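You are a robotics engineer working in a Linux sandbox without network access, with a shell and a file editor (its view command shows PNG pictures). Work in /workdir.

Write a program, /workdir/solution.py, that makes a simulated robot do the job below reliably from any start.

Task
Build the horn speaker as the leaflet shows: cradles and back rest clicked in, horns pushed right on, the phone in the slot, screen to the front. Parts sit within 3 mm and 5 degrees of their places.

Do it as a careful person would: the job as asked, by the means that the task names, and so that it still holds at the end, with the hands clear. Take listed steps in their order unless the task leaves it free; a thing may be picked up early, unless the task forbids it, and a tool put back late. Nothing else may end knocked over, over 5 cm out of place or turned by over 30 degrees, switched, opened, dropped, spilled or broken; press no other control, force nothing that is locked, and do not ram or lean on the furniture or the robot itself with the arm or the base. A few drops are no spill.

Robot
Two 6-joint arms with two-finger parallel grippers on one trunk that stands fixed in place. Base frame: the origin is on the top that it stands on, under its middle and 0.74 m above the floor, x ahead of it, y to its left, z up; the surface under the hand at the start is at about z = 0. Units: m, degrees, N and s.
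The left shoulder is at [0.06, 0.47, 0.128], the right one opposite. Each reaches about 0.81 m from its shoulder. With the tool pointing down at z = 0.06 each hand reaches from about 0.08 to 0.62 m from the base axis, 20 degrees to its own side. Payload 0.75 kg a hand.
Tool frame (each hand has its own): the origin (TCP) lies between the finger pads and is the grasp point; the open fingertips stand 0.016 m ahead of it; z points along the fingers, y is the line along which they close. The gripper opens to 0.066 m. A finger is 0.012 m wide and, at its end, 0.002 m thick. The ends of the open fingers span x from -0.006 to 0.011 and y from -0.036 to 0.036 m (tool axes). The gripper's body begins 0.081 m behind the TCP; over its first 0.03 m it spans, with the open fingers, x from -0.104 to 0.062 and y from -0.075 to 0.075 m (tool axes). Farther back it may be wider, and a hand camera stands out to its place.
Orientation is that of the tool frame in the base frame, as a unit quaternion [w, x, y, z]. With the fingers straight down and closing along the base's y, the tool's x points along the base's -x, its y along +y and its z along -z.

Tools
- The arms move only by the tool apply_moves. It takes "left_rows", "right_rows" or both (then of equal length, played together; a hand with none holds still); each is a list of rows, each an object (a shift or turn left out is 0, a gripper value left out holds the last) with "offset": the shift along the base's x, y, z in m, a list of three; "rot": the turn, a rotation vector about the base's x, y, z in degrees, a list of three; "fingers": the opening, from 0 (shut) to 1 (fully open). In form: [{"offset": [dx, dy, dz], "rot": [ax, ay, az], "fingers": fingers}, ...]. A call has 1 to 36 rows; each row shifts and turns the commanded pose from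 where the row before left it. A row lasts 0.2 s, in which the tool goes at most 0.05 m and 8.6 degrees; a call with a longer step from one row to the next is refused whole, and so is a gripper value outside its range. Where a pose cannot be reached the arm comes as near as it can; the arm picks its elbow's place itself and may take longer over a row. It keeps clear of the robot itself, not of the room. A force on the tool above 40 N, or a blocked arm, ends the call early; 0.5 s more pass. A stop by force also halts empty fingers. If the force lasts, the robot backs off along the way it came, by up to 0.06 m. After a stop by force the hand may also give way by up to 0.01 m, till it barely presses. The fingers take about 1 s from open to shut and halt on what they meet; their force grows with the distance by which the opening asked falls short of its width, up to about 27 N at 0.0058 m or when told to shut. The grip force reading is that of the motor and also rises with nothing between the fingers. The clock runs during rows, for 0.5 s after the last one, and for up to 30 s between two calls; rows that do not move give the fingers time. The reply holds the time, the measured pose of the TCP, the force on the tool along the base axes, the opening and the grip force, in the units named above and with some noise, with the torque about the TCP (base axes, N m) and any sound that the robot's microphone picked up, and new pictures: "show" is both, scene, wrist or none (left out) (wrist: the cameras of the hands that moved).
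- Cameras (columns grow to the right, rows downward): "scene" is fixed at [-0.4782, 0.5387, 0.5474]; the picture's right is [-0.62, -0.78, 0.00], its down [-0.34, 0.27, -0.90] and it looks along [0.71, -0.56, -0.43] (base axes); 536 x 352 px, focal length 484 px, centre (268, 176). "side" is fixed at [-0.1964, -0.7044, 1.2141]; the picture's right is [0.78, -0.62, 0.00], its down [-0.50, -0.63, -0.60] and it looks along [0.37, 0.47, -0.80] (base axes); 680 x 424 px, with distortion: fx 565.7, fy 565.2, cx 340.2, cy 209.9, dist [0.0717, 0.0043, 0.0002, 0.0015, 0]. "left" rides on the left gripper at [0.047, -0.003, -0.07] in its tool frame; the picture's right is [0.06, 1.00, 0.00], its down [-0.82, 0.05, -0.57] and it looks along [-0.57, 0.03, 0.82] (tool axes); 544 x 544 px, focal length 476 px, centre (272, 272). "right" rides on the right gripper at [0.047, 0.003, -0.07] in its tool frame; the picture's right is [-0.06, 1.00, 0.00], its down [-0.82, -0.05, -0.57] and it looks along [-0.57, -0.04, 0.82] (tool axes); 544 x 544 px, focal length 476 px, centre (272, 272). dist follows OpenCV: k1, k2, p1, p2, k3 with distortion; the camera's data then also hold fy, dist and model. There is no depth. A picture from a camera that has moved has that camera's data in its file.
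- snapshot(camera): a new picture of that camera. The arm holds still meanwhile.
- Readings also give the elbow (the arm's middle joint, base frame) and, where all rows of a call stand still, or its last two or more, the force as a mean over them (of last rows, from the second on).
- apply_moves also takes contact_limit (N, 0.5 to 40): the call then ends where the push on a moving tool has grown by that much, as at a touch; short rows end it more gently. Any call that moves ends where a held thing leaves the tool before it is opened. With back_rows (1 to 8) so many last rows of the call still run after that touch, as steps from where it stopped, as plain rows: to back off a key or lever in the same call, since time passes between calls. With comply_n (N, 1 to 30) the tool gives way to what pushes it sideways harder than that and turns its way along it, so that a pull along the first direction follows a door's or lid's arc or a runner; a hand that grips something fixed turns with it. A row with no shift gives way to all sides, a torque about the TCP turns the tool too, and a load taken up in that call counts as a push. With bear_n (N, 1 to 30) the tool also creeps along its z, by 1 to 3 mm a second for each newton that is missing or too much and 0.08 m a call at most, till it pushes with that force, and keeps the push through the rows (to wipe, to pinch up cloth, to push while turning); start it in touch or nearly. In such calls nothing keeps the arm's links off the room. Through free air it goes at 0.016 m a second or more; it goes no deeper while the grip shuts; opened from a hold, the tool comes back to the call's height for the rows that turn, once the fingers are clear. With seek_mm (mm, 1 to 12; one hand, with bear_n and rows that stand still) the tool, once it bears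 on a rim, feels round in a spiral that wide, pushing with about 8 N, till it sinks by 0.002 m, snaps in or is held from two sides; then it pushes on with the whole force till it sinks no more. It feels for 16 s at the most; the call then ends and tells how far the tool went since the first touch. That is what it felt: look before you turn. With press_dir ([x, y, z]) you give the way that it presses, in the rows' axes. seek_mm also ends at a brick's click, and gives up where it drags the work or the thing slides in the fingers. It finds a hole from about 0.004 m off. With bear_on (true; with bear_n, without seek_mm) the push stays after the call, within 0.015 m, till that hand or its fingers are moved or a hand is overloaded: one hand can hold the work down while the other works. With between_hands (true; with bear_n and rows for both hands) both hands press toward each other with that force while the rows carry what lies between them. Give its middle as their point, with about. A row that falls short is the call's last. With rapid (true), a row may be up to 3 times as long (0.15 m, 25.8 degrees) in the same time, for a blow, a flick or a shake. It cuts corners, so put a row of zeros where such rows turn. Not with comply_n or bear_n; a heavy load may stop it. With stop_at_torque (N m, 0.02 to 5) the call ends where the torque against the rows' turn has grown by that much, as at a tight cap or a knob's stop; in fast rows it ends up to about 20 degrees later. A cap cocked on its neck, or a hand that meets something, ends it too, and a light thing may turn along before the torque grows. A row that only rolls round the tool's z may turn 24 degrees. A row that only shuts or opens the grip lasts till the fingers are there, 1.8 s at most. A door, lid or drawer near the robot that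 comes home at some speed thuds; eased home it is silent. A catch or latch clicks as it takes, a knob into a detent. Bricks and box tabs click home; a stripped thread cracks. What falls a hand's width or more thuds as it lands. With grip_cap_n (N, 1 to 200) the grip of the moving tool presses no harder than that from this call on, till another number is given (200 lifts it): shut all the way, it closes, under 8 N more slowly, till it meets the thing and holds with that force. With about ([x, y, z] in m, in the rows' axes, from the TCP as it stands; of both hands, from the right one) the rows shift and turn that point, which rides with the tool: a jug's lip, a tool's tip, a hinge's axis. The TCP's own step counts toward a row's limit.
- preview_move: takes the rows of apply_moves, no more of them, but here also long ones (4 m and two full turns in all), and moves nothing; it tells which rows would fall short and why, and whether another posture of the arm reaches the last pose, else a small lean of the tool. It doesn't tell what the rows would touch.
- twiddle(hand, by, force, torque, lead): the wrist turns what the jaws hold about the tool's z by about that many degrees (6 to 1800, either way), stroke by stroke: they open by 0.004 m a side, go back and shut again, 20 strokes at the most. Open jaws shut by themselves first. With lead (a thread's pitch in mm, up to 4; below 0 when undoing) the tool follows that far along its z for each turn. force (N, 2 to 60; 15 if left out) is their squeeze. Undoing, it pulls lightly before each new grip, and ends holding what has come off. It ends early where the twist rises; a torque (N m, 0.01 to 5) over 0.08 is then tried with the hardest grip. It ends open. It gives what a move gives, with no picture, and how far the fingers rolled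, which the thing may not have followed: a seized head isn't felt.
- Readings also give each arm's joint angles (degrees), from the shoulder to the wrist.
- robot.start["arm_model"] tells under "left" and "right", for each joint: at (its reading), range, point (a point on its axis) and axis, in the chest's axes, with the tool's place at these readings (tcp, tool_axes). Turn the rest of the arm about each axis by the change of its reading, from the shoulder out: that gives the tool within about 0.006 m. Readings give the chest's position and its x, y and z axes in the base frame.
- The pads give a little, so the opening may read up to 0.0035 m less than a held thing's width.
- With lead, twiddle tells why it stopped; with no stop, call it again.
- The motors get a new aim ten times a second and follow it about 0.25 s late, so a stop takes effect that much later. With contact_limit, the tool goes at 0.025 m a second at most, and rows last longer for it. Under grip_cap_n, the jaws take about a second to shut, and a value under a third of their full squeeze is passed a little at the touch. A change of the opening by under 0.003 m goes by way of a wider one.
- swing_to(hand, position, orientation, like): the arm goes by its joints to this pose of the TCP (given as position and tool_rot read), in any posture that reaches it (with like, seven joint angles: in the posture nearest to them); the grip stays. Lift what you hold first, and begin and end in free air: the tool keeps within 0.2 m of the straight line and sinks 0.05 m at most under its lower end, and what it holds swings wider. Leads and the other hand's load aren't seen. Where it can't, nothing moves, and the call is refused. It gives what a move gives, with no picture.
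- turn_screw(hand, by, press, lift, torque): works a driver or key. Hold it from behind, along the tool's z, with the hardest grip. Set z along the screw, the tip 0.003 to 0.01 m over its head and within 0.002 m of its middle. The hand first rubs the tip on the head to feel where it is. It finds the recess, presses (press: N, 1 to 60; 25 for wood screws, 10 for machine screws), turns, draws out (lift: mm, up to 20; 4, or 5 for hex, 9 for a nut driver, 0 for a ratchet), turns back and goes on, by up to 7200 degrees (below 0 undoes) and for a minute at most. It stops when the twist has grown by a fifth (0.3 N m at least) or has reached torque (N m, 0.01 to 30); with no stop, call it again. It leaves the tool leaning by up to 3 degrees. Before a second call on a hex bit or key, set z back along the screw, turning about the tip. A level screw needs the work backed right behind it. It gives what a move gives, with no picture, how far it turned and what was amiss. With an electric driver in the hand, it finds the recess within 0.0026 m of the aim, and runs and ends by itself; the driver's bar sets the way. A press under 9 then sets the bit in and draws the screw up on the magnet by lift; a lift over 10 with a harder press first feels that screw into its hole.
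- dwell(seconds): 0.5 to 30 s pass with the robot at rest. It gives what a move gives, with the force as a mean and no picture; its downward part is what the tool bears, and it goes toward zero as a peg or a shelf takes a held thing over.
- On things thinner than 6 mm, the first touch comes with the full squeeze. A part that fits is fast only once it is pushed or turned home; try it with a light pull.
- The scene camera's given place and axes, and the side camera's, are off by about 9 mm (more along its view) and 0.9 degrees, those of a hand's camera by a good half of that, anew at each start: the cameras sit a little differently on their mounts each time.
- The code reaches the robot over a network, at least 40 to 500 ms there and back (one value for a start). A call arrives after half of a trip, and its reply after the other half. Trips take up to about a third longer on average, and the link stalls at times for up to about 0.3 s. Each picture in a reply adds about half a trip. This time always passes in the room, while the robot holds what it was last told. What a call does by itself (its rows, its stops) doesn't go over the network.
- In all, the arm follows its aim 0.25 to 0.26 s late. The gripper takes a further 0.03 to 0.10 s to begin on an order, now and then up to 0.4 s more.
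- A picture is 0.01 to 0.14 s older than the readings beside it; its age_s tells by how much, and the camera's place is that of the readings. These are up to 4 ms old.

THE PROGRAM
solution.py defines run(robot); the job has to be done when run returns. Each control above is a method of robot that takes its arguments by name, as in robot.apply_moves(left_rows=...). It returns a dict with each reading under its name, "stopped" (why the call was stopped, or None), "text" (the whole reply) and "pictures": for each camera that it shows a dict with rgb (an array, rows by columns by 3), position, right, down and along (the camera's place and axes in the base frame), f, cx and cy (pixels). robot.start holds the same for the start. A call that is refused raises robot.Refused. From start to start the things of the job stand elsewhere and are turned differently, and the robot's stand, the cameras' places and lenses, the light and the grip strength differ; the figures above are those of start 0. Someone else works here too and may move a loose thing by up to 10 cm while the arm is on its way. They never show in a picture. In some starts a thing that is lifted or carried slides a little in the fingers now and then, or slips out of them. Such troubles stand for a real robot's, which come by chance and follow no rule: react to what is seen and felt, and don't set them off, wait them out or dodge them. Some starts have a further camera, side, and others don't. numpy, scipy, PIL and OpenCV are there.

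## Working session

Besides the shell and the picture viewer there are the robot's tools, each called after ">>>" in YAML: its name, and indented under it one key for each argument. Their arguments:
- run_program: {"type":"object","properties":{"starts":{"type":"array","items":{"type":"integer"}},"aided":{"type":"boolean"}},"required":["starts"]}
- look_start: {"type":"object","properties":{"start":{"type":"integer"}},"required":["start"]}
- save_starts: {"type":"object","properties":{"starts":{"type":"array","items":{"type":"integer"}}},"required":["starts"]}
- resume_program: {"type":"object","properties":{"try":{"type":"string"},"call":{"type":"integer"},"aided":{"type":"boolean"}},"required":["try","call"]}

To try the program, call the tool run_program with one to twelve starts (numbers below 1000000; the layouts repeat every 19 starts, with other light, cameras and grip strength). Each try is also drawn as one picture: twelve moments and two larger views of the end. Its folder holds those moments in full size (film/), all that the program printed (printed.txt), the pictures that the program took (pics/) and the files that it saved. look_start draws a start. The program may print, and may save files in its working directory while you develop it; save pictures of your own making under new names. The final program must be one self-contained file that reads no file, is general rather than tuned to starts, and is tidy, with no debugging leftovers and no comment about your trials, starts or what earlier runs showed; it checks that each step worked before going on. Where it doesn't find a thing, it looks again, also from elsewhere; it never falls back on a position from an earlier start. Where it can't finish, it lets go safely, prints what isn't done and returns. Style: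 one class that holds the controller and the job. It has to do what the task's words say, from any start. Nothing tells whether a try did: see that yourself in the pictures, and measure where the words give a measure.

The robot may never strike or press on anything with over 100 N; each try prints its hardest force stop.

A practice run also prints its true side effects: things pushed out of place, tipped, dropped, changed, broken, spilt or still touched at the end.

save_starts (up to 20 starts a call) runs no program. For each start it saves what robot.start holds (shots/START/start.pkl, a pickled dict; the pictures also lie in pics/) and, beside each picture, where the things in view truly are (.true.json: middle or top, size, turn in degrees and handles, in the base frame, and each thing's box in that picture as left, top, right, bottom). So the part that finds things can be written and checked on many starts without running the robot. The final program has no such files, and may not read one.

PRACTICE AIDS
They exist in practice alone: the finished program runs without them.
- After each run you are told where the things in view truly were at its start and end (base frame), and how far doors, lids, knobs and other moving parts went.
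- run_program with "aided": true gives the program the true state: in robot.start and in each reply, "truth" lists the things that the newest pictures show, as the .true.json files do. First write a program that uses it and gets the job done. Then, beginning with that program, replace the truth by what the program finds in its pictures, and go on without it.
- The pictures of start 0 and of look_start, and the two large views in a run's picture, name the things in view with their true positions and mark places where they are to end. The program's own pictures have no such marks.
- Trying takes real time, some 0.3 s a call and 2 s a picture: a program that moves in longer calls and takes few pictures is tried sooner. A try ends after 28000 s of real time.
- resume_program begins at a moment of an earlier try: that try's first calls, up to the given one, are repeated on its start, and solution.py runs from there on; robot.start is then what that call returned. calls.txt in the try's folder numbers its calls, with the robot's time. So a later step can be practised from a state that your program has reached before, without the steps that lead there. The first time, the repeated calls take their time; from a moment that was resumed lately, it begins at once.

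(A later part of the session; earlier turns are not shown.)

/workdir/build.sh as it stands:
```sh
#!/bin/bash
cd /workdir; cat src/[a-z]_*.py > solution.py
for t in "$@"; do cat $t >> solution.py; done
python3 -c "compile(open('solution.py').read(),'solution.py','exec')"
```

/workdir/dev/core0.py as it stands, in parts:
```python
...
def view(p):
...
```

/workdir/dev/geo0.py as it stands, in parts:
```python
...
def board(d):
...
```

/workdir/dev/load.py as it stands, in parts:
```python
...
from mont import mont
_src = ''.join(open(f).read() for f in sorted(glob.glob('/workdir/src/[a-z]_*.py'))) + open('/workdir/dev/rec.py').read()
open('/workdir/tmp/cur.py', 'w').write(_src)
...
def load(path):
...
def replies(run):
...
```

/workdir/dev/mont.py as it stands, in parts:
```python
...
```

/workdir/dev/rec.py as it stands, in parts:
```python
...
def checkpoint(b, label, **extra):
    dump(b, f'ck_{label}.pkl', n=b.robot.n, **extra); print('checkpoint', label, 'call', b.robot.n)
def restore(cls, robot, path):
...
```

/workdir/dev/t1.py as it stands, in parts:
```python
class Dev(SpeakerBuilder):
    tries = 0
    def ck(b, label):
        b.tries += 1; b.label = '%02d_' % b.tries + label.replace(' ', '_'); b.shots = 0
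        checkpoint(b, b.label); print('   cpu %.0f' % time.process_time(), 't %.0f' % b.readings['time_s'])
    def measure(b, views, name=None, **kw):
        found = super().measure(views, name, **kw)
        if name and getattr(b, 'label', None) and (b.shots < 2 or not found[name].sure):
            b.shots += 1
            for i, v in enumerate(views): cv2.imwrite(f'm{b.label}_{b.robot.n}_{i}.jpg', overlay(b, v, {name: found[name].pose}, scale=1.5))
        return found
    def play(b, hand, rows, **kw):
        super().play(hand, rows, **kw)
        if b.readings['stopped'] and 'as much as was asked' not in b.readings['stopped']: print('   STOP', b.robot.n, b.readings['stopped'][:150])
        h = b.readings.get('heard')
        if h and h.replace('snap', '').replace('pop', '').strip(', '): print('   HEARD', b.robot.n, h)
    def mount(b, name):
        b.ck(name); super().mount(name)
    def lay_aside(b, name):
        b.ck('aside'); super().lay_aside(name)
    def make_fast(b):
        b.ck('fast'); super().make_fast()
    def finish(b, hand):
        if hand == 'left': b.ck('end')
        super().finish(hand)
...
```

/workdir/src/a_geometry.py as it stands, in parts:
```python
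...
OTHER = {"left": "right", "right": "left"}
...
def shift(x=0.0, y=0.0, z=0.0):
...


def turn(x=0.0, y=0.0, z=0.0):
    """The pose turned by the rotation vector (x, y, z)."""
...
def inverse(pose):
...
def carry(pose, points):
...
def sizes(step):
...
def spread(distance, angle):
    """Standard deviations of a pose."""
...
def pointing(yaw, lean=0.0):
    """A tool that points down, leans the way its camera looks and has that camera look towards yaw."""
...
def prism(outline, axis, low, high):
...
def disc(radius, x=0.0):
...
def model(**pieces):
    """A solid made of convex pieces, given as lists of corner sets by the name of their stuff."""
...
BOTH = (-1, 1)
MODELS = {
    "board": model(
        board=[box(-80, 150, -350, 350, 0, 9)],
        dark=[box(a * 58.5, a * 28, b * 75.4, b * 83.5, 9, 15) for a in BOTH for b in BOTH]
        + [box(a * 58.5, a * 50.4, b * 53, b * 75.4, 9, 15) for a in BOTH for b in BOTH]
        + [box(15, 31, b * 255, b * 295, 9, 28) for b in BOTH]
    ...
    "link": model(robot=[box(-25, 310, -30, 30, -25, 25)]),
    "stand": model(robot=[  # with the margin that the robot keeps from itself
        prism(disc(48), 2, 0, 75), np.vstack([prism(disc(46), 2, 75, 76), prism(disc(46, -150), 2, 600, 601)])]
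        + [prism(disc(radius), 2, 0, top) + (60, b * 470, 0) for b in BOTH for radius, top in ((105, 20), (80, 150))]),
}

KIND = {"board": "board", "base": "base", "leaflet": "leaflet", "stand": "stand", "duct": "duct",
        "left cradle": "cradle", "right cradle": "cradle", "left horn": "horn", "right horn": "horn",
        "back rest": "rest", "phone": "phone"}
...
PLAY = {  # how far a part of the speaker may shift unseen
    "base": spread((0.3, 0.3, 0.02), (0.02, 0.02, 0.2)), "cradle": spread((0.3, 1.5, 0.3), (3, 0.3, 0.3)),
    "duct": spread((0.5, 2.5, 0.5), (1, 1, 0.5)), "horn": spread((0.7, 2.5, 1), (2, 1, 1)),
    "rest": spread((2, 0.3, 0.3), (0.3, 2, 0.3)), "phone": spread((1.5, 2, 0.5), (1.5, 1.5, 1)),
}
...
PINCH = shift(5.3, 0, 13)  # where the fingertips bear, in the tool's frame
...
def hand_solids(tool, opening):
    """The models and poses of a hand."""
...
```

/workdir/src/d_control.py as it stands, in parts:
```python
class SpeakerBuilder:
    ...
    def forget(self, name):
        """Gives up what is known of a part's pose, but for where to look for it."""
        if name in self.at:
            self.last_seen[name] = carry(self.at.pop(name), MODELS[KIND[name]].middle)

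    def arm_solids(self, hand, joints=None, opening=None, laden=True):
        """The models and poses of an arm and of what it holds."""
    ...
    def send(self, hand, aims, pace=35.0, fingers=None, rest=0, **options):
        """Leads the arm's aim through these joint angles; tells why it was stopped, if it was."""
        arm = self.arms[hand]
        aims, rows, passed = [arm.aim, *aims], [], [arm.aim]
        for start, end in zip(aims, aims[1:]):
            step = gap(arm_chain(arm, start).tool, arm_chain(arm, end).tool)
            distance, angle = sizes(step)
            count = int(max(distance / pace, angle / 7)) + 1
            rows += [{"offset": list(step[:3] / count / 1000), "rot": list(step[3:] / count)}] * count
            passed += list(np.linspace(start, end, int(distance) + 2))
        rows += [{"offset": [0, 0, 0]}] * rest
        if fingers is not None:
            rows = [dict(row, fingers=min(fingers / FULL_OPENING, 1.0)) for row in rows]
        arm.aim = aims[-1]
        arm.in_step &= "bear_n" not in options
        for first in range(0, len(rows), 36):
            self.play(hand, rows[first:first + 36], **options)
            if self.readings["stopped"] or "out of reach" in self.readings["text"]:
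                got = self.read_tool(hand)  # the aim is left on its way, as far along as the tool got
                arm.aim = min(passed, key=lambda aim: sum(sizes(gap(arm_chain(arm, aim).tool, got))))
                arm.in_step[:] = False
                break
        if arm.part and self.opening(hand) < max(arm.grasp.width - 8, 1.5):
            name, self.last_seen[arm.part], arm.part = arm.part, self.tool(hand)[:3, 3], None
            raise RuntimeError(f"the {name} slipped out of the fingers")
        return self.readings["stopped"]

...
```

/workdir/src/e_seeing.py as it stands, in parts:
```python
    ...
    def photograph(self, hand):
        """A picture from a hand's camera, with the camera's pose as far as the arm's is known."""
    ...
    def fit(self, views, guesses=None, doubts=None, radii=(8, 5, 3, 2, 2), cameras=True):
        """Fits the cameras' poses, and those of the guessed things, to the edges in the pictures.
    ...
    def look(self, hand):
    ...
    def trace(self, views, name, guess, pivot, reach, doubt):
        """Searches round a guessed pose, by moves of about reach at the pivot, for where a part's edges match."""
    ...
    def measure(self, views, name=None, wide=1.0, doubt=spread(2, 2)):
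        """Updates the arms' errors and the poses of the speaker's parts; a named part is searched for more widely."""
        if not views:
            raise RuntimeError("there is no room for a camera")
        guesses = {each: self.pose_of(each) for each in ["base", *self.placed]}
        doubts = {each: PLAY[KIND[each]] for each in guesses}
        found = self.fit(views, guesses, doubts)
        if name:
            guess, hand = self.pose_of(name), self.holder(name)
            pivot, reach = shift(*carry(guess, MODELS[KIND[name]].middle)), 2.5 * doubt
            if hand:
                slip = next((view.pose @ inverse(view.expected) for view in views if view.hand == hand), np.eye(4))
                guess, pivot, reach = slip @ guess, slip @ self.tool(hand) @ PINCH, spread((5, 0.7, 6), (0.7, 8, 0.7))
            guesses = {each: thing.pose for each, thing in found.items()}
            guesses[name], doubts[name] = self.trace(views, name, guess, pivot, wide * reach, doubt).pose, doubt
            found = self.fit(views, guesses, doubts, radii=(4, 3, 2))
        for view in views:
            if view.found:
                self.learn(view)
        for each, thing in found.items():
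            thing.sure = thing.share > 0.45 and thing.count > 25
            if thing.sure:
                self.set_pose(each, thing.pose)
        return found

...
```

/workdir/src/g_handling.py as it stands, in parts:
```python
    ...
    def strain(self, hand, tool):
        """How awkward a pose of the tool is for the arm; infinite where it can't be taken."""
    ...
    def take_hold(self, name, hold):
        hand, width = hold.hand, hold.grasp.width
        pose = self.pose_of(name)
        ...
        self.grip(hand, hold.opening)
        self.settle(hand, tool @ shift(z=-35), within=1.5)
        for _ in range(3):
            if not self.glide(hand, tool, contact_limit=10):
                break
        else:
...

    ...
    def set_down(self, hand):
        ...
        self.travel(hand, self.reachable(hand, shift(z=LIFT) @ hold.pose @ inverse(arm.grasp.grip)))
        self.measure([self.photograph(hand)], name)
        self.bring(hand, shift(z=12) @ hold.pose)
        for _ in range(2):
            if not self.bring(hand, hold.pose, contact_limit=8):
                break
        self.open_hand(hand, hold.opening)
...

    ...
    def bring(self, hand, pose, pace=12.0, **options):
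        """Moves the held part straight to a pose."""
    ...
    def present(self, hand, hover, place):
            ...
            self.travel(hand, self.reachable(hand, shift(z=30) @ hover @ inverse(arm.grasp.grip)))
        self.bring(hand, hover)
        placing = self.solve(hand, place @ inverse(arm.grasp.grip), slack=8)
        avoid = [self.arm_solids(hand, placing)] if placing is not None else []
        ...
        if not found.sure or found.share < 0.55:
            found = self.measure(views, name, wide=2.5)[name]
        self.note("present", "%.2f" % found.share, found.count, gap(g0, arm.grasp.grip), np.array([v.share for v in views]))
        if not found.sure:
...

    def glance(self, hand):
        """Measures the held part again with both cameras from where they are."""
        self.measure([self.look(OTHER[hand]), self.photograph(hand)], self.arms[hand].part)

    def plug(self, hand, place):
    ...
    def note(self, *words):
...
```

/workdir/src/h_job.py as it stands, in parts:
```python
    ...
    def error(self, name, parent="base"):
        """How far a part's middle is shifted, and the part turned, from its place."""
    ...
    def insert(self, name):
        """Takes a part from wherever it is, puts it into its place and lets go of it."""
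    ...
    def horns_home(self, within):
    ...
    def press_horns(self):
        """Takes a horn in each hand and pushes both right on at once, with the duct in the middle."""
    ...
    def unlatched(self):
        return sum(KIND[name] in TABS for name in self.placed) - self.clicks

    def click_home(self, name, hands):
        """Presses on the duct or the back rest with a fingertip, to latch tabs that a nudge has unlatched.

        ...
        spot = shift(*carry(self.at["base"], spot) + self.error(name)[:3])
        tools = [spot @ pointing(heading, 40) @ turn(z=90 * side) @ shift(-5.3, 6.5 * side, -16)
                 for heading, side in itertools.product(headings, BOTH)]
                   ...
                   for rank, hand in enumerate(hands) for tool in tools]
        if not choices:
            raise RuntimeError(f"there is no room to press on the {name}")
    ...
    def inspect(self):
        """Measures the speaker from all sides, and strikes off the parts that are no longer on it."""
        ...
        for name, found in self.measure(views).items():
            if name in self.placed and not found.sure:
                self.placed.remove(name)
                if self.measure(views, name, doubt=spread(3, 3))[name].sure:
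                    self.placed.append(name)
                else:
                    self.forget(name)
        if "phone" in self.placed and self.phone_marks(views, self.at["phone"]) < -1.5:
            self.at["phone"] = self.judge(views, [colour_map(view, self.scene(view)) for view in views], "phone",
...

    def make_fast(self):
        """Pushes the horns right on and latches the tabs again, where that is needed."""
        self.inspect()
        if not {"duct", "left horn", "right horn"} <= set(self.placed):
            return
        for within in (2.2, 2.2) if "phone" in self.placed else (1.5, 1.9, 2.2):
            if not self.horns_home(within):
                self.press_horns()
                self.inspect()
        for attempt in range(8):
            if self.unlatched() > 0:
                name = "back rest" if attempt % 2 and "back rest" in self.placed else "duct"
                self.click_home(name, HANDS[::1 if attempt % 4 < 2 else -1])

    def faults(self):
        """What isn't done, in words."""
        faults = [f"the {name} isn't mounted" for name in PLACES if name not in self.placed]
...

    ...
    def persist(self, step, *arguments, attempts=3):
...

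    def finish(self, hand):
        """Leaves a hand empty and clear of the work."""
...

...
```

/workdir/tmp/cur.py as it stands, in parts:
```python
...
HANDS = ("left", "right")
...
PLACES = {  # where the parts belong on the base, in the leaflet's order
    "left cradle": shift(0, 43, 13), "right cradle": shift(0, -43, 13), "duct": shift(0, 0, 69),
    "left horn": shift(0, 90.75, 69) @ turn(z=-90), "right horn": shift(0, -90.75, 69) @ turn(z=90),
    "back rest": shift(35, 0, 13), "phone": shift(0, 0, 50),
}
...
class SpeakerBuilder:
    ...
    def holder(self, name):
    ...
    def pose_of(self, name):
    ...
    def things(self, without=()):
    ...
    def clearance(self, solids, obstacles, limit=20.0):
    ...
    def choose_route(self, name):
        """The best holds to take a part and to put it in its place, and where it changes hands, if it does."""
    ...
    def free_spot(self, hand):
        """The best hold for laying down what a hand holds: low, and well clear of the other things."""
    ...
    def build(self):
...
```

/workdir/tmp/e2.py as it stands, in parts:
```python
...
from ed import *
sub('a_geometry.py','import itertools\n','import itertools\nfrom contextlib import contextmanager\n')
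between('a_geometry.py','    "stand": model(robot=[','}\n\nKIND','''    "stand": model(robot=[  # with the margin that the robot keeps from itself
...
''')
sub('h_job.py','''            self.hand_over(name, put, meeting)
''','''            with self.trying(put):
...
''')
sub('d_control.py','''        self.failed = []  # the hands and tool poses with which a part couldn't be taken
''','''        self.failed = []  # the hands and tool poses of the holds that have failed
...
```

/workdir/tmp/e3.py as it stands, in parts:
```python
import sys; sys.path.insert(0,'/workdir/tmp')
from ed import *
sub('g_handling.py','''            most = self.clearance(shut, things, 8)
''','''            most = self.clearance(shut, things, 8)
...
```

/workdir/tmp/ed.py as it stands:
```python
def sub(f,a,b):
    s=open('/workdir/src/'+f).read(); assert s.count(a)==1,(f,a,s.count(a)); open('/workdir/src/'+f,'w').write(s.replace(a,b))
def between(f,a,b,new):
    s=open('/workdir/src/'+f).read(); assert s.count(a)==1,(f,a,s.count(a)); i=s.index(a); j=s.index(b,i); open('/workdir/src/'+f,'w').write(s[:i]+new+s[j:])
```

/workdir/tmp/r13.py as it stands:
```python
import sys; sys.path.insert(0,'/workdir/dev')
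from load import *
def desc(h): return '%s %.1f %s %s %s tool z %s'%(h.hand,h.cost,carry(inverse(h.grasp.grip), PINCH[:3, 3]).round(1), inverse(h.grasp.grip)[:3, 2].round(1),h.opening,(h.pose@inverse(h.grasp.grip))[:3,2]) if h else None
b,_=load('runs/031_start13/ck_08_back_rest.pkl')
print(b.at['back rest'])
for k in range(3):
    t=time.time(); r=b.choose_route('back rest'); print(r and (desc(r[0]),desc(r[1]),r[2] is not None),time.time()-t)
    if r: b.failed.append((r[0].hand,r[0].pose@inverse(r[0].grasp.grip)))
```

```bash
cd /workdir && cat > tmp/e4.py <<'EOF'
import sys; sys.path.insert(0,'/workdir/tmp')
from ed import *
between('a_geometry.py','    "stand": model(robot=[','}\n\nKIND','''    "stand": model(robot=[  # with the margin that the robot keeps from itself
        prism(disc(48), 2, 0, 75), np.vstack([prism(disc(38), 2, 75, 76), prism(disc(38, -150), 2, 600, 601)])]
        + [prism(disc(radius), 2, 0, top) + (60, b * 470, 0) for b in BOTH for radius, top in ((105, 20), (80, 150))]),
''')
between('h_job.py','        tools = [spot @ pointing(heading, 40)','        if not choices:','''        ways, choices = ((0, 40, 0), (20, 40, 1), (-20, 40, 1), (0, 32, 3)), []
        for heading, (change, lean, cost), side in itertools.product(headings, ways, BOTH):
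            tool = spot @ pointing(heading + change, lean) @ turn(z=90 * side) @ shift(-5.3, 6.5 * side, -16)
            room = self.clearance(hand_solids(shift(z=8) @ tool, 10), self.things(), 3)
            choices += [(self.strain(hand, tool) + self.strain(hand, shift(z=25) @ tool) + cost + 3 * rank - 2 * room,
                         hand, tool) for rank, hand in enumerate(hands) if room > 0.5]
''')
sub('h_job.py','''        for within in (2.2, 2.2) if "phone" in self.placed else (1.5, 1.9, 2.2):
            if not self.horns_home(within):
''','''        for within in (1.7, 2.0, 2.2) if "phone" in self.placed else (1.5, 1.9, 2.2):
            if not self.horns_home(within) or self.misplaced():
''')
sub('h_job.py','''    def faults(self):
''','''    def misplaced(self):
        return [name for name in self.placed if (np.array(sizes(self.error(name))) > (2.7, 4.5)).any()]

    def faults(self):
''')
sub('h_job.py','''for name in self.placed
                   if (np.array(sizes(self.error(name))) > (2.7, 4.5)).any()]
        return faults''','''for name in self.misplaced()]
        return faults''')
sub('g_handling.py','''        self.bring(hand, shift(z=12) @ hold.pose)
        for _ in range(2):
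            if not self.bring(hand, hold.pose, contact_limit=8):
''','''        for _ in range(3):
            if not self.bring(hand, hold.pose, contact_limit=9):
''')
sub('g_handling.py','''        self.bring(hand, hover)
        placing''','''        self.bring(hand, hover, contact_limit=10)
        placing''')
sub('g_handling.py','''            found = self.measure(views, name, wide=2.5)[name]
''','''            found = self.measure(views, name, wide=True)[name]
''')
between('e_seeing.py','    def measure(','        for view in views:\n            if view.found:','''    def measure(self, views, name=None, doubt=spread(2, 2), wide=False):
        """Updates the arms' errors and the poses of the speaker's parts, and searches for a named part.

        A wide search also finds a part that has slid far in the fingers, or swung round between them.
        """
        if not views:
            raise RuntimeError("there is no room for a camera")
        guesses = {each: self.pose_of(each) for each in ["base", *self.placed]}
        doubts = {each: PLAY[KIND[each]] for each in guesses}
        found = self.fit(views, guesses, doubts)
        if name:
            guess, hand = self.pose_of(name), self.holder(name)
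            pivot, reach = shift(*carry(guess, MODELS[KIND[name]].middle)), 2.5 * doubt
            if hand:
                slip = next((view.pose @ inverse(view.expected) for view in views if view.hand == hand), np.eye(4))
                guess, pivot, reach = slip @ guess, slip @ self.tool(hand) @ PINCH, spread((5, 0.7, 6), (0.7, 8, 0.7))
            swings = [pivot @ turn(y=angle) @ inverse(pivot) for angle in ((0, 40, -40, 80, -80) if wide else (0,))]
            traces = [self.trace(views, name, swing @ guess, pivot, reach * (1 + 1.5 * wide), doubt) for swing in swings]
            guesses = {each: thing.pose for each, thing in found.items()}
            guesses[name], doubts[name] = max(traces, key=lambda trace: trace.count * trace.share ** 2).pose, doubt
            found = self.fit(views, guesses, doubts, radii=(4, 3, 2))
''')
sub('g_handling.py','''        self.measure([self.photograph(hand)], name)
''','''        self.measure([self.photograph(hand)], name, wide=arm.grasp.unclear)
''')
sub('g_handling.py','''        self.measure([self.look(OTHER[hand]), self.photograph(hand)], self.arms[hand].part)
''','''        found = self.measure([self.look(OTHER[hand]), self.photograph(hand)], self.arms[hand].part)
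        self.note("seen", "%.2f" % found[self.arms[hand].part].share)
''')
EOF
python3 tmp/e4.py; grep -n "measure(" src/*.py | cut -c1-160
python3 - <<'EOF'
s=open('/workdir/dev/t1.py').read()
s=s.replace("    def ck(b, label):","    def note(b, *words):\n        print('  ', *words, file=LOG, flush=True)\n    def ck(b, label):")
s=s.replace("checkpoint(b, b.label); print('   cpu %.0f' % time.process_time(), 't %.0f' % b.readings['time_s'])","checkpoint(b, b.label)")
s=s.replace("class Dev(","import builtins\nLOG = open('notes.txt', 'w')\ndef print(*a, **kw):\n    builtins.print(*a, **kw)\n    if 'file' not in kw: builtins.print(*a, file=LOG, flush=True)\nclass Dev(")
s=s.replace("b.readings['stopped'][:150]","b.readings['stopped'][:100]")
s=s.replace("        h = b.readings.get('heard')","        if 'out of reach' in b.readings['text']: print('   SHORT', b.robot.n, b.readings['text'].split('as far as the arm can')[1].split('\\n')[0][:110])\n        h = b.readings.get('heard')")
open('/workdir/dev/t1.py','w').write(s)
s=open('/workdir/dev/rec.py').read()
s=s.replace("print('checkpoint', label, 'call', b.robot.n)","b.note('==== checkpoint', label, 'call', b.robot.n, 't %.0f' % b.readings['time_s'])")
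open('/workdir/dev/rec.py','w').write(s)
EOF
cat dev/t1.py | head -20; cat dev/t2.py
```

```text
src/e_seeing.py:136:    def measure(self, views, name=None, doubt=spread(2, 2), wide=False):
src/f_finding.py:11:                self.measure([view])
src/f_finding.py:81:            self.measure(views)
src/g_handling.py:118:        return self.measure([self.look(hand), *giver], name, doubt=doubt)[name]
src/g_handling.py:229:        self.measure([self.photograph(hand)], name, wide=arm.grasp.unclear)
src/g_handling.py:272:        found = self.measure(views, name)[name]
src/g_handling.py:274:            found = self.measure(views, name, wide=True)[name]
src/g_handling.py:281:        found = self.measure([self.look(OTHER[hand]), self.photograph(hand)], self.arms[hand].part)
src/h_job.py:72:            found = self.measure([self.look(hand) for hand in HANDS], name)[name]
src/h_job.py:101:            self.measure([self.photograph(hand) for hand in HANDS])
src/h_job.py:163:        for name, found in self.measure(views).items():
src/h_job.py:166:                if self.measure(views, name, doubt=spread(3, 3))[name].sure:
import builtins
LOG = open('notes.txt', 'w')
def print(*a, **kw):
    builtins.print(*a, **kw)
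    if 'file' not in kw: builtins.print(*a, file=LOG, flush=True)
class Dev(SpeakerBuilder):
    tries = 0
    def note(b, *words):
        print('  ', *words, file=LOG, flush=True)
    def ck(b, label):
        b.tries += 1; b.label = '%02d_' % b.tries + label.replace(' ', '_'); b.shots = 0
        checkpoint(b, b.label)
    def measure(b, views, name=None, **kw):
        found = super().measure(views, name, **kw)
        if name and getattr(b, 'label', None) and (b.shots < 2 or not found[name].sure):
            b.shots += 1
            for i, v in enumerate(views): cv2.imwrite(f'm{b.label}_{b.robot.n}_{i}.jpg', overlay(b, v, {name: found[name].pose}, scale=1.5))
        return found
    def play(b, hand, rows, **kw):
        super().play(hand, rows, **kw)
def run(robot):
    b, e = restore(SpeakerBuilder, robot, '/workdir/runs/026_start3/ck_08_phone.pkl')
    b.clicks=2
    b.at['phone']=b.at['base']@PLACES['phone']; b.placed.append('phone')
    for h,a in b.arms.items(): a.aim=b.joints(h); a.in_step[:]=False
    def state():
        print('   leans',[b.error(n)[[1,3]] for n in ('left cradle','right cradle','duct','left horn','right horn','phone')])
    vs=[b.look_at('left',(0,0,60),yaw,20,210,subject=b.placed) for yaw in (-130,-50)]; b.park('left')
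    vs+=[b.look_at('right',(0,0,60),yaw,20,210,subject=b.placed) for yaw in (130,50)]
    b.measure(vs); state(); save_views(b,vs,'i')
    for rep,hand in enumerate(['right','right','left','left','right','left']):
        b.park(OTHER[hand])
        spot=b.at['base']@shift(-17,0,91)
        def tool(h): return spot@shift(z=h)@pointing(0,30)@shift(-10.3,0,-16)
        def off(): return carry(b.tool(hand),(10.3,0,16))-spot[:3,3]
        b.travel(hand,b.solve(hand,tool(0)@shift(z=-40)),fingers=0)
        for h in (14,8,3): b.glide(hand,tool(h),pace=4)
        print(hand,'above',off(),b.force(hand),b.clicks)
        for n in (2,3,5,8):
            b.rub(hand,[],DOWN,n,rest=8); print(n,off(),b.force(hand),b.readings.get('heard'),b.clicks)
            if b.clicks==3 and rep%2==0: break
        b.glide(hand,shift(z=25)@b.tool(hand),pace=6); print('up',b.readings.get('heard'),b.clicks)
    b.park(hand)
    vs=[b.look_at('left',(0,0,60),yaw,20,210,subject=b.placed) for yaw in (-130,-50)]; b.park('left')
    vs+=[b.look_at('right',(0,0,60),yaw,20,210,subject=b.placed) for yaw in (130,50)]
    b.measure(vs); state()
```

```bash
cd /workdir && cat > tmp/w19.py <<'EOF'
import sys; sys.path.insert(0,'/workdir/dev')
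from load import *
run='runs/033_start19'; R=replies(run); b,_=load(run+'/ck_05_left_horn.pkl')
def view(i,hand,look):
    b.robot=SimpleNamespace(apply_moves=lambda **kw:R[i][2],Refused=ValueError,start=R[0][2])
    return b.look(hand) if look else b.photograph(hand)
vs=[view(148,'right',True),view(149,'left',False)]
name='left horn'
t=time.time(); f=b.measure(vs,name)[name]; print(f.share,f.count,time.time()-t)
t=time.time(); f=b.measure(vs,name,wide=True)[name]; print(f.share,f.count,time.time()-t); print(f.pose)
def desc(h): return '%s %.1f %s %s %s'%(h.hand,h.cost,carry(inverse(h.grasp.grip), PINCH[:3, 3]).round(1), inverse(h.grasp.grip)[:3, 2].round(1),h.opening) if h else None
t=time.time(); r=b.choose_route(name); print(r and (desc(r[0]),desc(r[1]),r[2]),time.time()-t)
h=b.free_spot('left'); print(h.pose, h.cost)
b,_=load(run+'/ck_05_left_horn.pkl'); vs=[view(149,'left',False)]
f=b.measure(vs,name,wide=True)[name]; print('own only',f.share,f.count); print(f.pose)
EOF
python3 tmp/w19.py
```

```text
0.3050314465408805 97 1.879382610321045
0.711864406779661 378 5.796757698059082
[[  0.     1.     0.01  -0.67]
 [ -0.13  -0.01   0.99 114.48]
 [  0.99  -0.     0.13  65.72]
 [  0.     0.     0.     1.  ]]
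None 0.762493371963501
[[  -0.      1.      0.   -130.  ]
 [  -0.     -0.      1.    215.  ]
 [   1.      0.      0.     46.52]
 [   0.      0.      0.      1.  ]] 5.656564226237208
own only 0.6996587030716723 205
[[  0.     1.     0.01  -0.7 ]
 [ -0.13  -0.01   0.99 114.69]
 [  0.99  -0.     0.13  65.79]
 [  0.     0.     0.     1.  ]]
```

```bash
cd /workdir && cat tmp/mc.py; nproc; grep -n "def stances" -A16 src/b_vision.py
```

```text
import sys; sys.path.insert(0,'/workdir/dev')
from lf import *
rng=np.random.default_rng(0)
for name,ck in (('back rest','08_back_rest'),('phone','08_back_rest'),('left cradle','01_left_cradle'))[int(sys.argv[1]):int(sys.argv[2])]:
    b,_=load(f'runs/030_start13/ck_{ck}.pkl'); b.at['leaflet']=shift(290); shape=MODELS[KIND[name]]
    if name=='phone': b.at['back rest']=PLACES['back rest']
    if name=='left cradle': b.at['back rest']=HOLDERS['back rest']
    S=stances(shape); H=[(s@shape.middle)[2]-(shape.corners@s.T)[:,2].min() for s in S]; S=[s for s,h in zip(S,H) if h<min(H)+13]
    res=[]
    for k in range(25):
        while True:
            p=turn(z=rng.uniform(0,360)); p[:3,:3]=p[:3,:3]@S[rng.integers(len(S))]
            xy=HOLDERS[name][:2,3]+rng.normal(0,45,2); p[:3,3]=np.r_[xy,9*(xy[0]<150)]-np.r_[carry(p,shape.middle)[:2],carry(p,shape.corners)[:,2].min()]
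            if b.clearance({name:(shape,shift(z=2)@p)},b.things([name]))>1.5: break
        b.at[name]=p; h=b.best_take(name); res.append('%s:%s'%(xy.round().astype(int),'%.0f'%h.cost if h else 'NONE'))
    print(name,' '.join(res))
2
192:def stances(shape):
193-    """The turns in which a solid can rest on a level surface."""
194-    hull = ConvexHull(shape.corners)
195-    triangles = shape.corners[hull.simplices]
196-    areas = np.linalg.norm(np.cross(*(triangles[:, 1:] - triangles[:, :1]).transpose(1, 0, 2)), axis=1) / 2
197-    normals = []
198-    for normal in hull.equations[np.argsort(-areas)[:(areas > 80).sum()], :3]:
199-        if all(normal @ other < 0.98 for other in normals):
200-            normals.append(normal)
201-    return np.array([Rotation.align_vectors([(0, 0, -1)], [normal])[0].as_matrix() for normal in normals])
202-
203-
204-def proposals(maps, shape, random, count=6000):
205-    """Poses of a solid that cover places where the pictures show its colour unexplained."""
206-    points = random.uniform((-200, -500, 2), (370, 500, 70), (150000, 3))
207-    main = np.bincount(shape.skin[:, 6].astype(int)).argmax()
208-    evidence = np.zeros(len(points))
```

```bash
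cd /workdir && cat src/b_vision.py | sed -n 95,260p
```

```text
    rows = np.arange(len(best))
    before, top, after = (slope[rows, best + k] for k in range(3))
    weight = weight[rows, best] * (weight[rows, best] > 0.2)
    offset = offsets[best] + 0.25 * (before - after) / np.minimum(before - 2 * top + after, -1e-6)
    return offset * (weight > 0), weight


def edge_rates(view, edges, pivot):
    """How fast the edge points move across their edges in the picture when nudged about a pivot."""
    local = carry(inverse(view.pose), edges.points)
    depth = local[:, 2:]
    rate = np.c_[edges.across, -(edges.across * local[:, :2]).sum(1, keepdims=True) / depth] * view.focal / depth
    rate = rate @ view.pose[:3, :3].T
    return np.c_[rate, np.cross(edges.points - pivot, rate) * RAD]


def robust_step(rates, offsets, weights, radius, prior, pull):
    """The step that best explains the offsets, outliers aside, and its information matrix."""
    step = np.zeros(len(prior))
    for _ in range(5):
        weighted = rates.T * (weights / (1 + ((offsets - rates @ step) / (0.25 * radius)) ** 2))
        information = weighted @ rates
        step = np.linalg.solve(information + np.diag(prior), weighted @ offsets + prior * pull)
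    return step, information


def template_scores(view, edges, poses, blur=2.0):
    """How well the edges lie on the picture's for each of these poses of theirs in the camera's frame."""
    smooth = cv2.GaussianBlur(np.log(view.image + 8), (0, 0), blur)
    slopes = np.dstack([cv2.Sobel(smooth, -1, 1, 0), cv2.Sobel(smooth, -1, 0, 1)]) * blur / 3
    pick = np.random.default_rng(0).permutation(len(edges.points))[:250]
    points, across, step = (x[pick].astype(np.float32) for x in (edges.points, edges.across, edges.step))
    scores = []
    for batch in np.array_split(poses.astype(np.float32), len(poses) // 1000 + 1):
        pixels = np.rint(project(view, points @ batch[:, :3, :3].transpose(0, 2, 1) + batch[:, None, :3, 3]))
        inside = ((pixels >= 0) & (pixels < view.size)).all(-1)
        pixels = np.clip(pixels, 0, view.size - 1).astype(int)
        slope = slopes[pixels[..., 1], pixels[..., 0]]
        fit = response(slope[..., :3] * across[:, :1] + slope[..., 3:] * across[:, 1:], step).clip(0)
        scores.append((inside * fit / (fit + 0.3)).sum(1) / max(len(points), 1))
    return np.concatenate(scores)


def misfit(tone, expected, dimmer=0.25):
    """How badly colours agree with the expected ones; they may lie in shadow by about dimmer."""
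    off = tone - expected
    tolerance = 0.045 + 0.15 * np.abs(expected[..., 1:])
    square = (off[..., 0] / np.where(off[..., 0] < 0, dimmer, 0.22)) ** 2 + ((off[..., 1:] / tolerance) ** 2).sum(-1)
    return 1.5 * np.log1p(square / 3)


def colour_map(view, scene, cell=4):
    """For a grid of pixels: their colour, how badly the known scene explains it, and that scene's depth."""
    columns, rows = view.size // cell
    pixels = (np.dstack(np.meshgrid(np.arange(columns), np.arange(rows))).reshape(-1, 2) + 0.5) * cell - 0.5
    depth, stuff, normal = cast(view, pixels, scene)
    tone = np.log(cv2.resize(view.image, (columns, rows), interpolation=cv2.INTER_AREA) + 8).reshape(-1, 3) @ TO_TONE
    board = stuff == STUFF["board"]
    tone -= np.median(tone[board], 0) if board.sum() > 100 else np.median(tone, 0) - TONES[STUFF["table"]]
    rays = np.c_[(pixels - view.centre) / view.focal, np.ones(len(pixels))] @ view.pose[:3, :3].T
    ground = view.pose[:2, 3] + rays[:, :2] * view.pose[2, 3] / np.maximum(-rays[:, 2:], 1e-3)
    beyond = (stuff == STUFF["table"]) & ~((ground > (-240, -520)) & (ground < (390, 520))).all(1)
    cost = misfit(tone, expected_tone(stuff, normal[:, 2]), 0.45)
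    cost = np.minimum(cost, misfit(tone, expected_tone(STUFF["robot"], np.zeros(1)), 0.45) + 0.7)
    cost = np.where(beyond | (stuff == STUFF["paper"]) | (stuff == STUFF["screen"]), np.minimum(cost, 0.8), cost)
    cost = cv2.erode(cost.reshape(rows, columns), np.ones((2, 2)))
    depth = cv2.erode(depth.reshape(rows, columns), np.ones((3, 3)))
    layers = np.dstack([tone.reshape(rows, columns, 3), cost, depth]).astype(np.float32)
    return SimpleNamespace(view=view, cell=cell, layers=np.pad(layers, ((1, 1), (1, 1), (0, 0))))


def colours_at(colours, points):
    """What a colour map holds where points, given in the camera's frame, appear; and if it can show them."""
    limits = np.array(colours.layers.shape[1::-1]) - 1
    cells = np.clip((project(colours.view, points) + 0.5) / colours.cell + 1, 0, limits).astype(int)
    found = colours.layers[cells[:, 1], cells[:, 0]]
    return found, (points[:, 2] > 20) & (points[:, 2] < found[:, 4] + 3)


def colour_scores(maps, shape, poses, count):
    """How much better the pictures' colours are explained with the solid at each of these poses."""
    skin, scores = shape.skin[:count], np.zeros(len(poses))
    for first in range(0, len(poses), 500):
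        batch = poses[first:first + 500].astype(np.float32)
        expected = expected_tone(skin[:, 6].astype(int), batch[:, 2, :3] @ skin[:, 3:6].T)
        for colours in maps:
            seen = inverse(colours.view.pose).astype(np.float32) @ batch
            turned = seen[:, :3, :3].transpose(0, 2, 1)
            points = skin[:, :3] @ turned + seen[:, None, :3, 3]
            facing = -(points * (skin[:, 3:6] @ turned)).sum(-1) / np.maximum(points[..., 2], 20)
            pose, dot = np.nonzero(facing > 0)
            found, shown = colours_at(colours, points[pose, dot])
            gain = (found[:, 3] - misfit(found[:, :3], expected[pose, dot])) * facing[pose, dot]
            scores[first:first + 500] += np.bincount(pose, gain * shown, len(batch)) / len(skin)
    return scores


def stances(shape):
    """The turns in which a solid can rest on a level surface."""
    hull = ConvexHull(shape.corners)
    triangles = shape.corners[hull.simplices]
    areas = np.linalg.norm(np.cross(*(triangles[:, 1:] - triangles[:, :1]).transpose(1, 0, 2)), axis=1) / 2
    normals = []
    for normal in hull.equations[np.argsort(-areas)[:(areas > 80).sum()], :3]:
        if all(normal @ other < 0.98 for other in normals):
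            normals.append(normal)
    return np.array([Rotation.align_vectors([(0, 0, -1)], [normal])[0].as_matrix() for normal in normals])


def proposals(maps, shape, random, count=6000):
    """Poses of a solid that cover places where the pictures show its colour unexplained."""
    points = random.uniform((-200, -500, 2), (370, 500, 70), (150000, 3))
    main = np.bincount(shape.skin[:, 6].astype(int)).argmax()
    evidence = np.zeros(len(points))
    for colours in maps:
        found, shown = colours_at(colours, carry(inverse(colours.view.pose), points))
        evidence += shown * (found[:, 3] - np.minimum(*(misfit(found[:, :3], expected_tone(main, np.float32(up)))
                                                        for up in (0, 1))))
    weights = np.clip(evidence, 0.01, None) ** 3
    points = points[random.choice(len(points), count, p=weights / weights.sum())]
    poses = poses_from(random.uniform(-1, 1, (count, 6)) * (0, 0, 0, 0, 0, 180))
    poses[:, :3, :3] = poses[:, :3, :3] @ random.choice(stances(shape), count)
    poses[:, :3, 3] = points - np.einsum("nij,nj->ni", poses[:, :3, :3], random.choice(shape.skin[:, :3], count))
    lowest = (poses[:, 2, :3] @ shape.corners.T).min(1) + poses[:, 2, 3]
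    poses[:, 2, 3] += np.where((lowest < 0) | (random.random(count) < 0.6), random.choice((0, 9), count) - lowest, 0)
    return poses


def evolve(maps, shape, poses, random, scatter, rounds, keep):
    """Improves the best of these poses by trial, unlike ones each on its own; gives them, the best first."""
    middle = shift(*shape.middle)
    probes = np.c_[shape.skin[:8, :3], np.ones(8)].T
    for count in np.linspace(80, 400, rounds + 1).astype(int):
        lowest = (poses[:, 2, :3] @ shape.corners.T).min(1) + poses[:, 2, 3]
        scores = colour_scores(maps, shape, poses, count) - 0.05 * np.clip(-lowest - 3, 0, None)
        spots, best = poses @ probes, []
        while len(best) < keep and np.isfinite(scores.max()):
            best.append(scores.argmax())
            scores[np.linalg.norm(spots - spots[best[-1]], axis=1).mean(1) < 20] = -np.inf
        leaders = poses[best]
        steps = poses_from(random.normal(0, scatter, (1200, 6)) * random.uniform(0.2, 1, (1200, 1)))
        tries = leaders[np.arange(1200) % len(best)] @ middle
        tries[:, :3, :3] = steps[:, :3, :3] @ tries[:, :3, :3]
        tries[:, :3, 3] += steps[:, :3, 3]
        poses = np.vstack([leaders, tries @ inverse(middle)])
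        scatter, keep = 0.8 * scatter, max(4, int(0.7 * keep))
    return leaders


def pose_grid(x=(0,), y=(0,), z=(0,), about_x=(0,), about_y=(0,), about_z=(0,)):
    return poses_from(np.array(list(itertools.product(x, y, z, about_x, about_y, about_z)), float))


def poses_from(steps):
    poses = np.tile(np.eye(4), (len(steps), 1, 1))
    poses[:, :3, 3] = steps[:, :3]
    poses[:, :3, :3] = Rotation.from_rotvec(steps[:, 3:], degrees=True).as_matrix()
    return poses
```

```bash
cd /workdir && cat > tmp/e5.py <<'EOF'
import sys; sys.path.insert(0,'/workdir/tmp')
from ed import *
between('h_job.py','    def make_fast(','    def misplaced(','''    def make_fast(self):
        """Pushes the horns right on and latches the tabs again, where that is needed."""
        def whole():
            return {"duct", "left horn", "right horn"} <= set(self.placed)

        self.inspect()
        for within in (1.7, 2.0, 2.2) if "phone" in self.placed else (1.5, 1.9, 2.2):
            if whole() and (self.misplaced() or not self.horns_home(within)):
                self.press_horns()
                self.inspect()
        for attempt in range(8):
            if whole() and self.unlatched() > 0:
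                name = "back rest" if attempt % 2 and "back rest" in self.placed else "duct"
                self.click_home(name, HANDS[::1 if attempt % 4 < 2 else -1])

''')
between('h_job.py','        for _ in range(3):\n            for name in PLACES:','    def finish(','''        for _ in range(len(PLACES) + 4):
            name = next((name for name in PLACES if name not in self.placed), None)
            if name:
                self.persist(self.mount, name, attempts=10)
            if name == "right horn" or len(self.placed) == len(PLACES):
                self.persist(self.make_fast)
            if len(self.placed) == len(PLACES):
                self.persist(self.inspect)
            if not self.faults():
                break

''')
sub('d_control.py','''            self.last_seen[name] = carry(self.at.pop(name), MODELS[KIND[name]].middle)
''','''            self.last_seen[name] = carry(self.at.pop(name), MODELS[KIND[name]].middle)
        self.placed = [each for each in self.placed if each != name]
''')
sub('d_control.py','''            name, self.last_seen[arm.part], arm.part = arm.part, self.tool(hand)[:3, 3], None
''','''            name, self.last_seen[arm.part], arm.part = arm.part, self.tool(hand)[:3, 3], None
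            self.forget(name)
''')
sub('h_job.py','''                self.placed.remove(name)
                if self.measure(views, name, doubt=spread(3, 3))[name].sure:
                    self.placed.append(name)
                else:
                    self.forget(name)
''','''                if not self.measure(views, name, doubt=spread(3, 3))[name].sure:
                    self.forget(name)
''')
sub('h_job.py','''            if name in self.placed and not found.sure:
                if not self.measure(views, name, doubt=spread(3, 3))[name].sure:
                    self.forget(name)
''','''            if name in self.placed and not found.sure and not self.measure(views, name, spread(3, 3))[name].sure:
                self.forget(name)
''')
EOF
python3 tmp/e5.py; sed -n '/def inspect/,/def make_fast/p' src/h_job.py
```

```text
    def inspect(self):
        """Measures the speaker from all sides, and strikes off the parts that are no longer on it."""
        views = []
        for hand in HANDS:
            self.park(OTHER[hand])
            views += [self.look_at(hand, (0, 0, 65), -SIDE[hand] * yaw, 20, 220, subject=self.placed)
                      for yaw in (130, 50)]
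        views = [view for view in views if view]
        for name, found in self.measure(views).items():
            if name in self.placed and not found.sure and not self.measure(views, name, spread(3, 3))[name].sure:
                self.forget(name)
        if "phone" in self.placed and self.phone_marks(views, self.at["phone"]) < -1.5:
            self.at["phone"] = self.judge(views, [colour_map(view, self.scene(view)) for view in views], "phone",
                                          [self.at["phone"]]).pose
        self.placed = [name for name in self.placed if self.is_on(name)]
        self.note("inspect", self.clicks, *("\n      %s %s" % (n, self.error(n)) for n in self.placed))

    def make_fast(self):
```

```bash
cd /workdir && rm -rf tmp/src_bak7 && cp -r src tmp/src_bak7
./build.sh dev/rec.py dev/t1.py && python3 tmp/r13.py | tail -3 && df -h /workdir | tail -1
```

```text
('left 0.1 [ 0.  0. 65.] [-1.   0.  -0.2] 64.0 tool z [-0.   -0.08 -1.  ]', 'right 1.6 [ 0.  0. 95.] [ 0.2  0.  -1. ] 64.0 tool z [ 0.17 -0.   -0.98]', True) 3.0464417934417725
('left 1.4 [ 0.  0. 26.] [-0.9  0.  -0.3] 58.0 tool z [-0.    0.09 -1.  ]', 'right 1.6 [ 0.  0. 95.] [ 0.2  0.  -1. ] 64.0 tool z [ 0.17 -0.   -0.98]', True) 2.5796802043914795
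('left 3.1 [ 0.  0. 65.] [-1.   0.  -0.2] 64.0 tool z [-0.   -0.08 -1.  ]', 'right 1.6 [ 0.  0. 95.] [ 0.2  0.  -1. ] 64.0 tool z [ 0.17 -0.   -0.98]', True) 3.623530626296997
/dev/vda        252G  8.7G   73G  11% /
```

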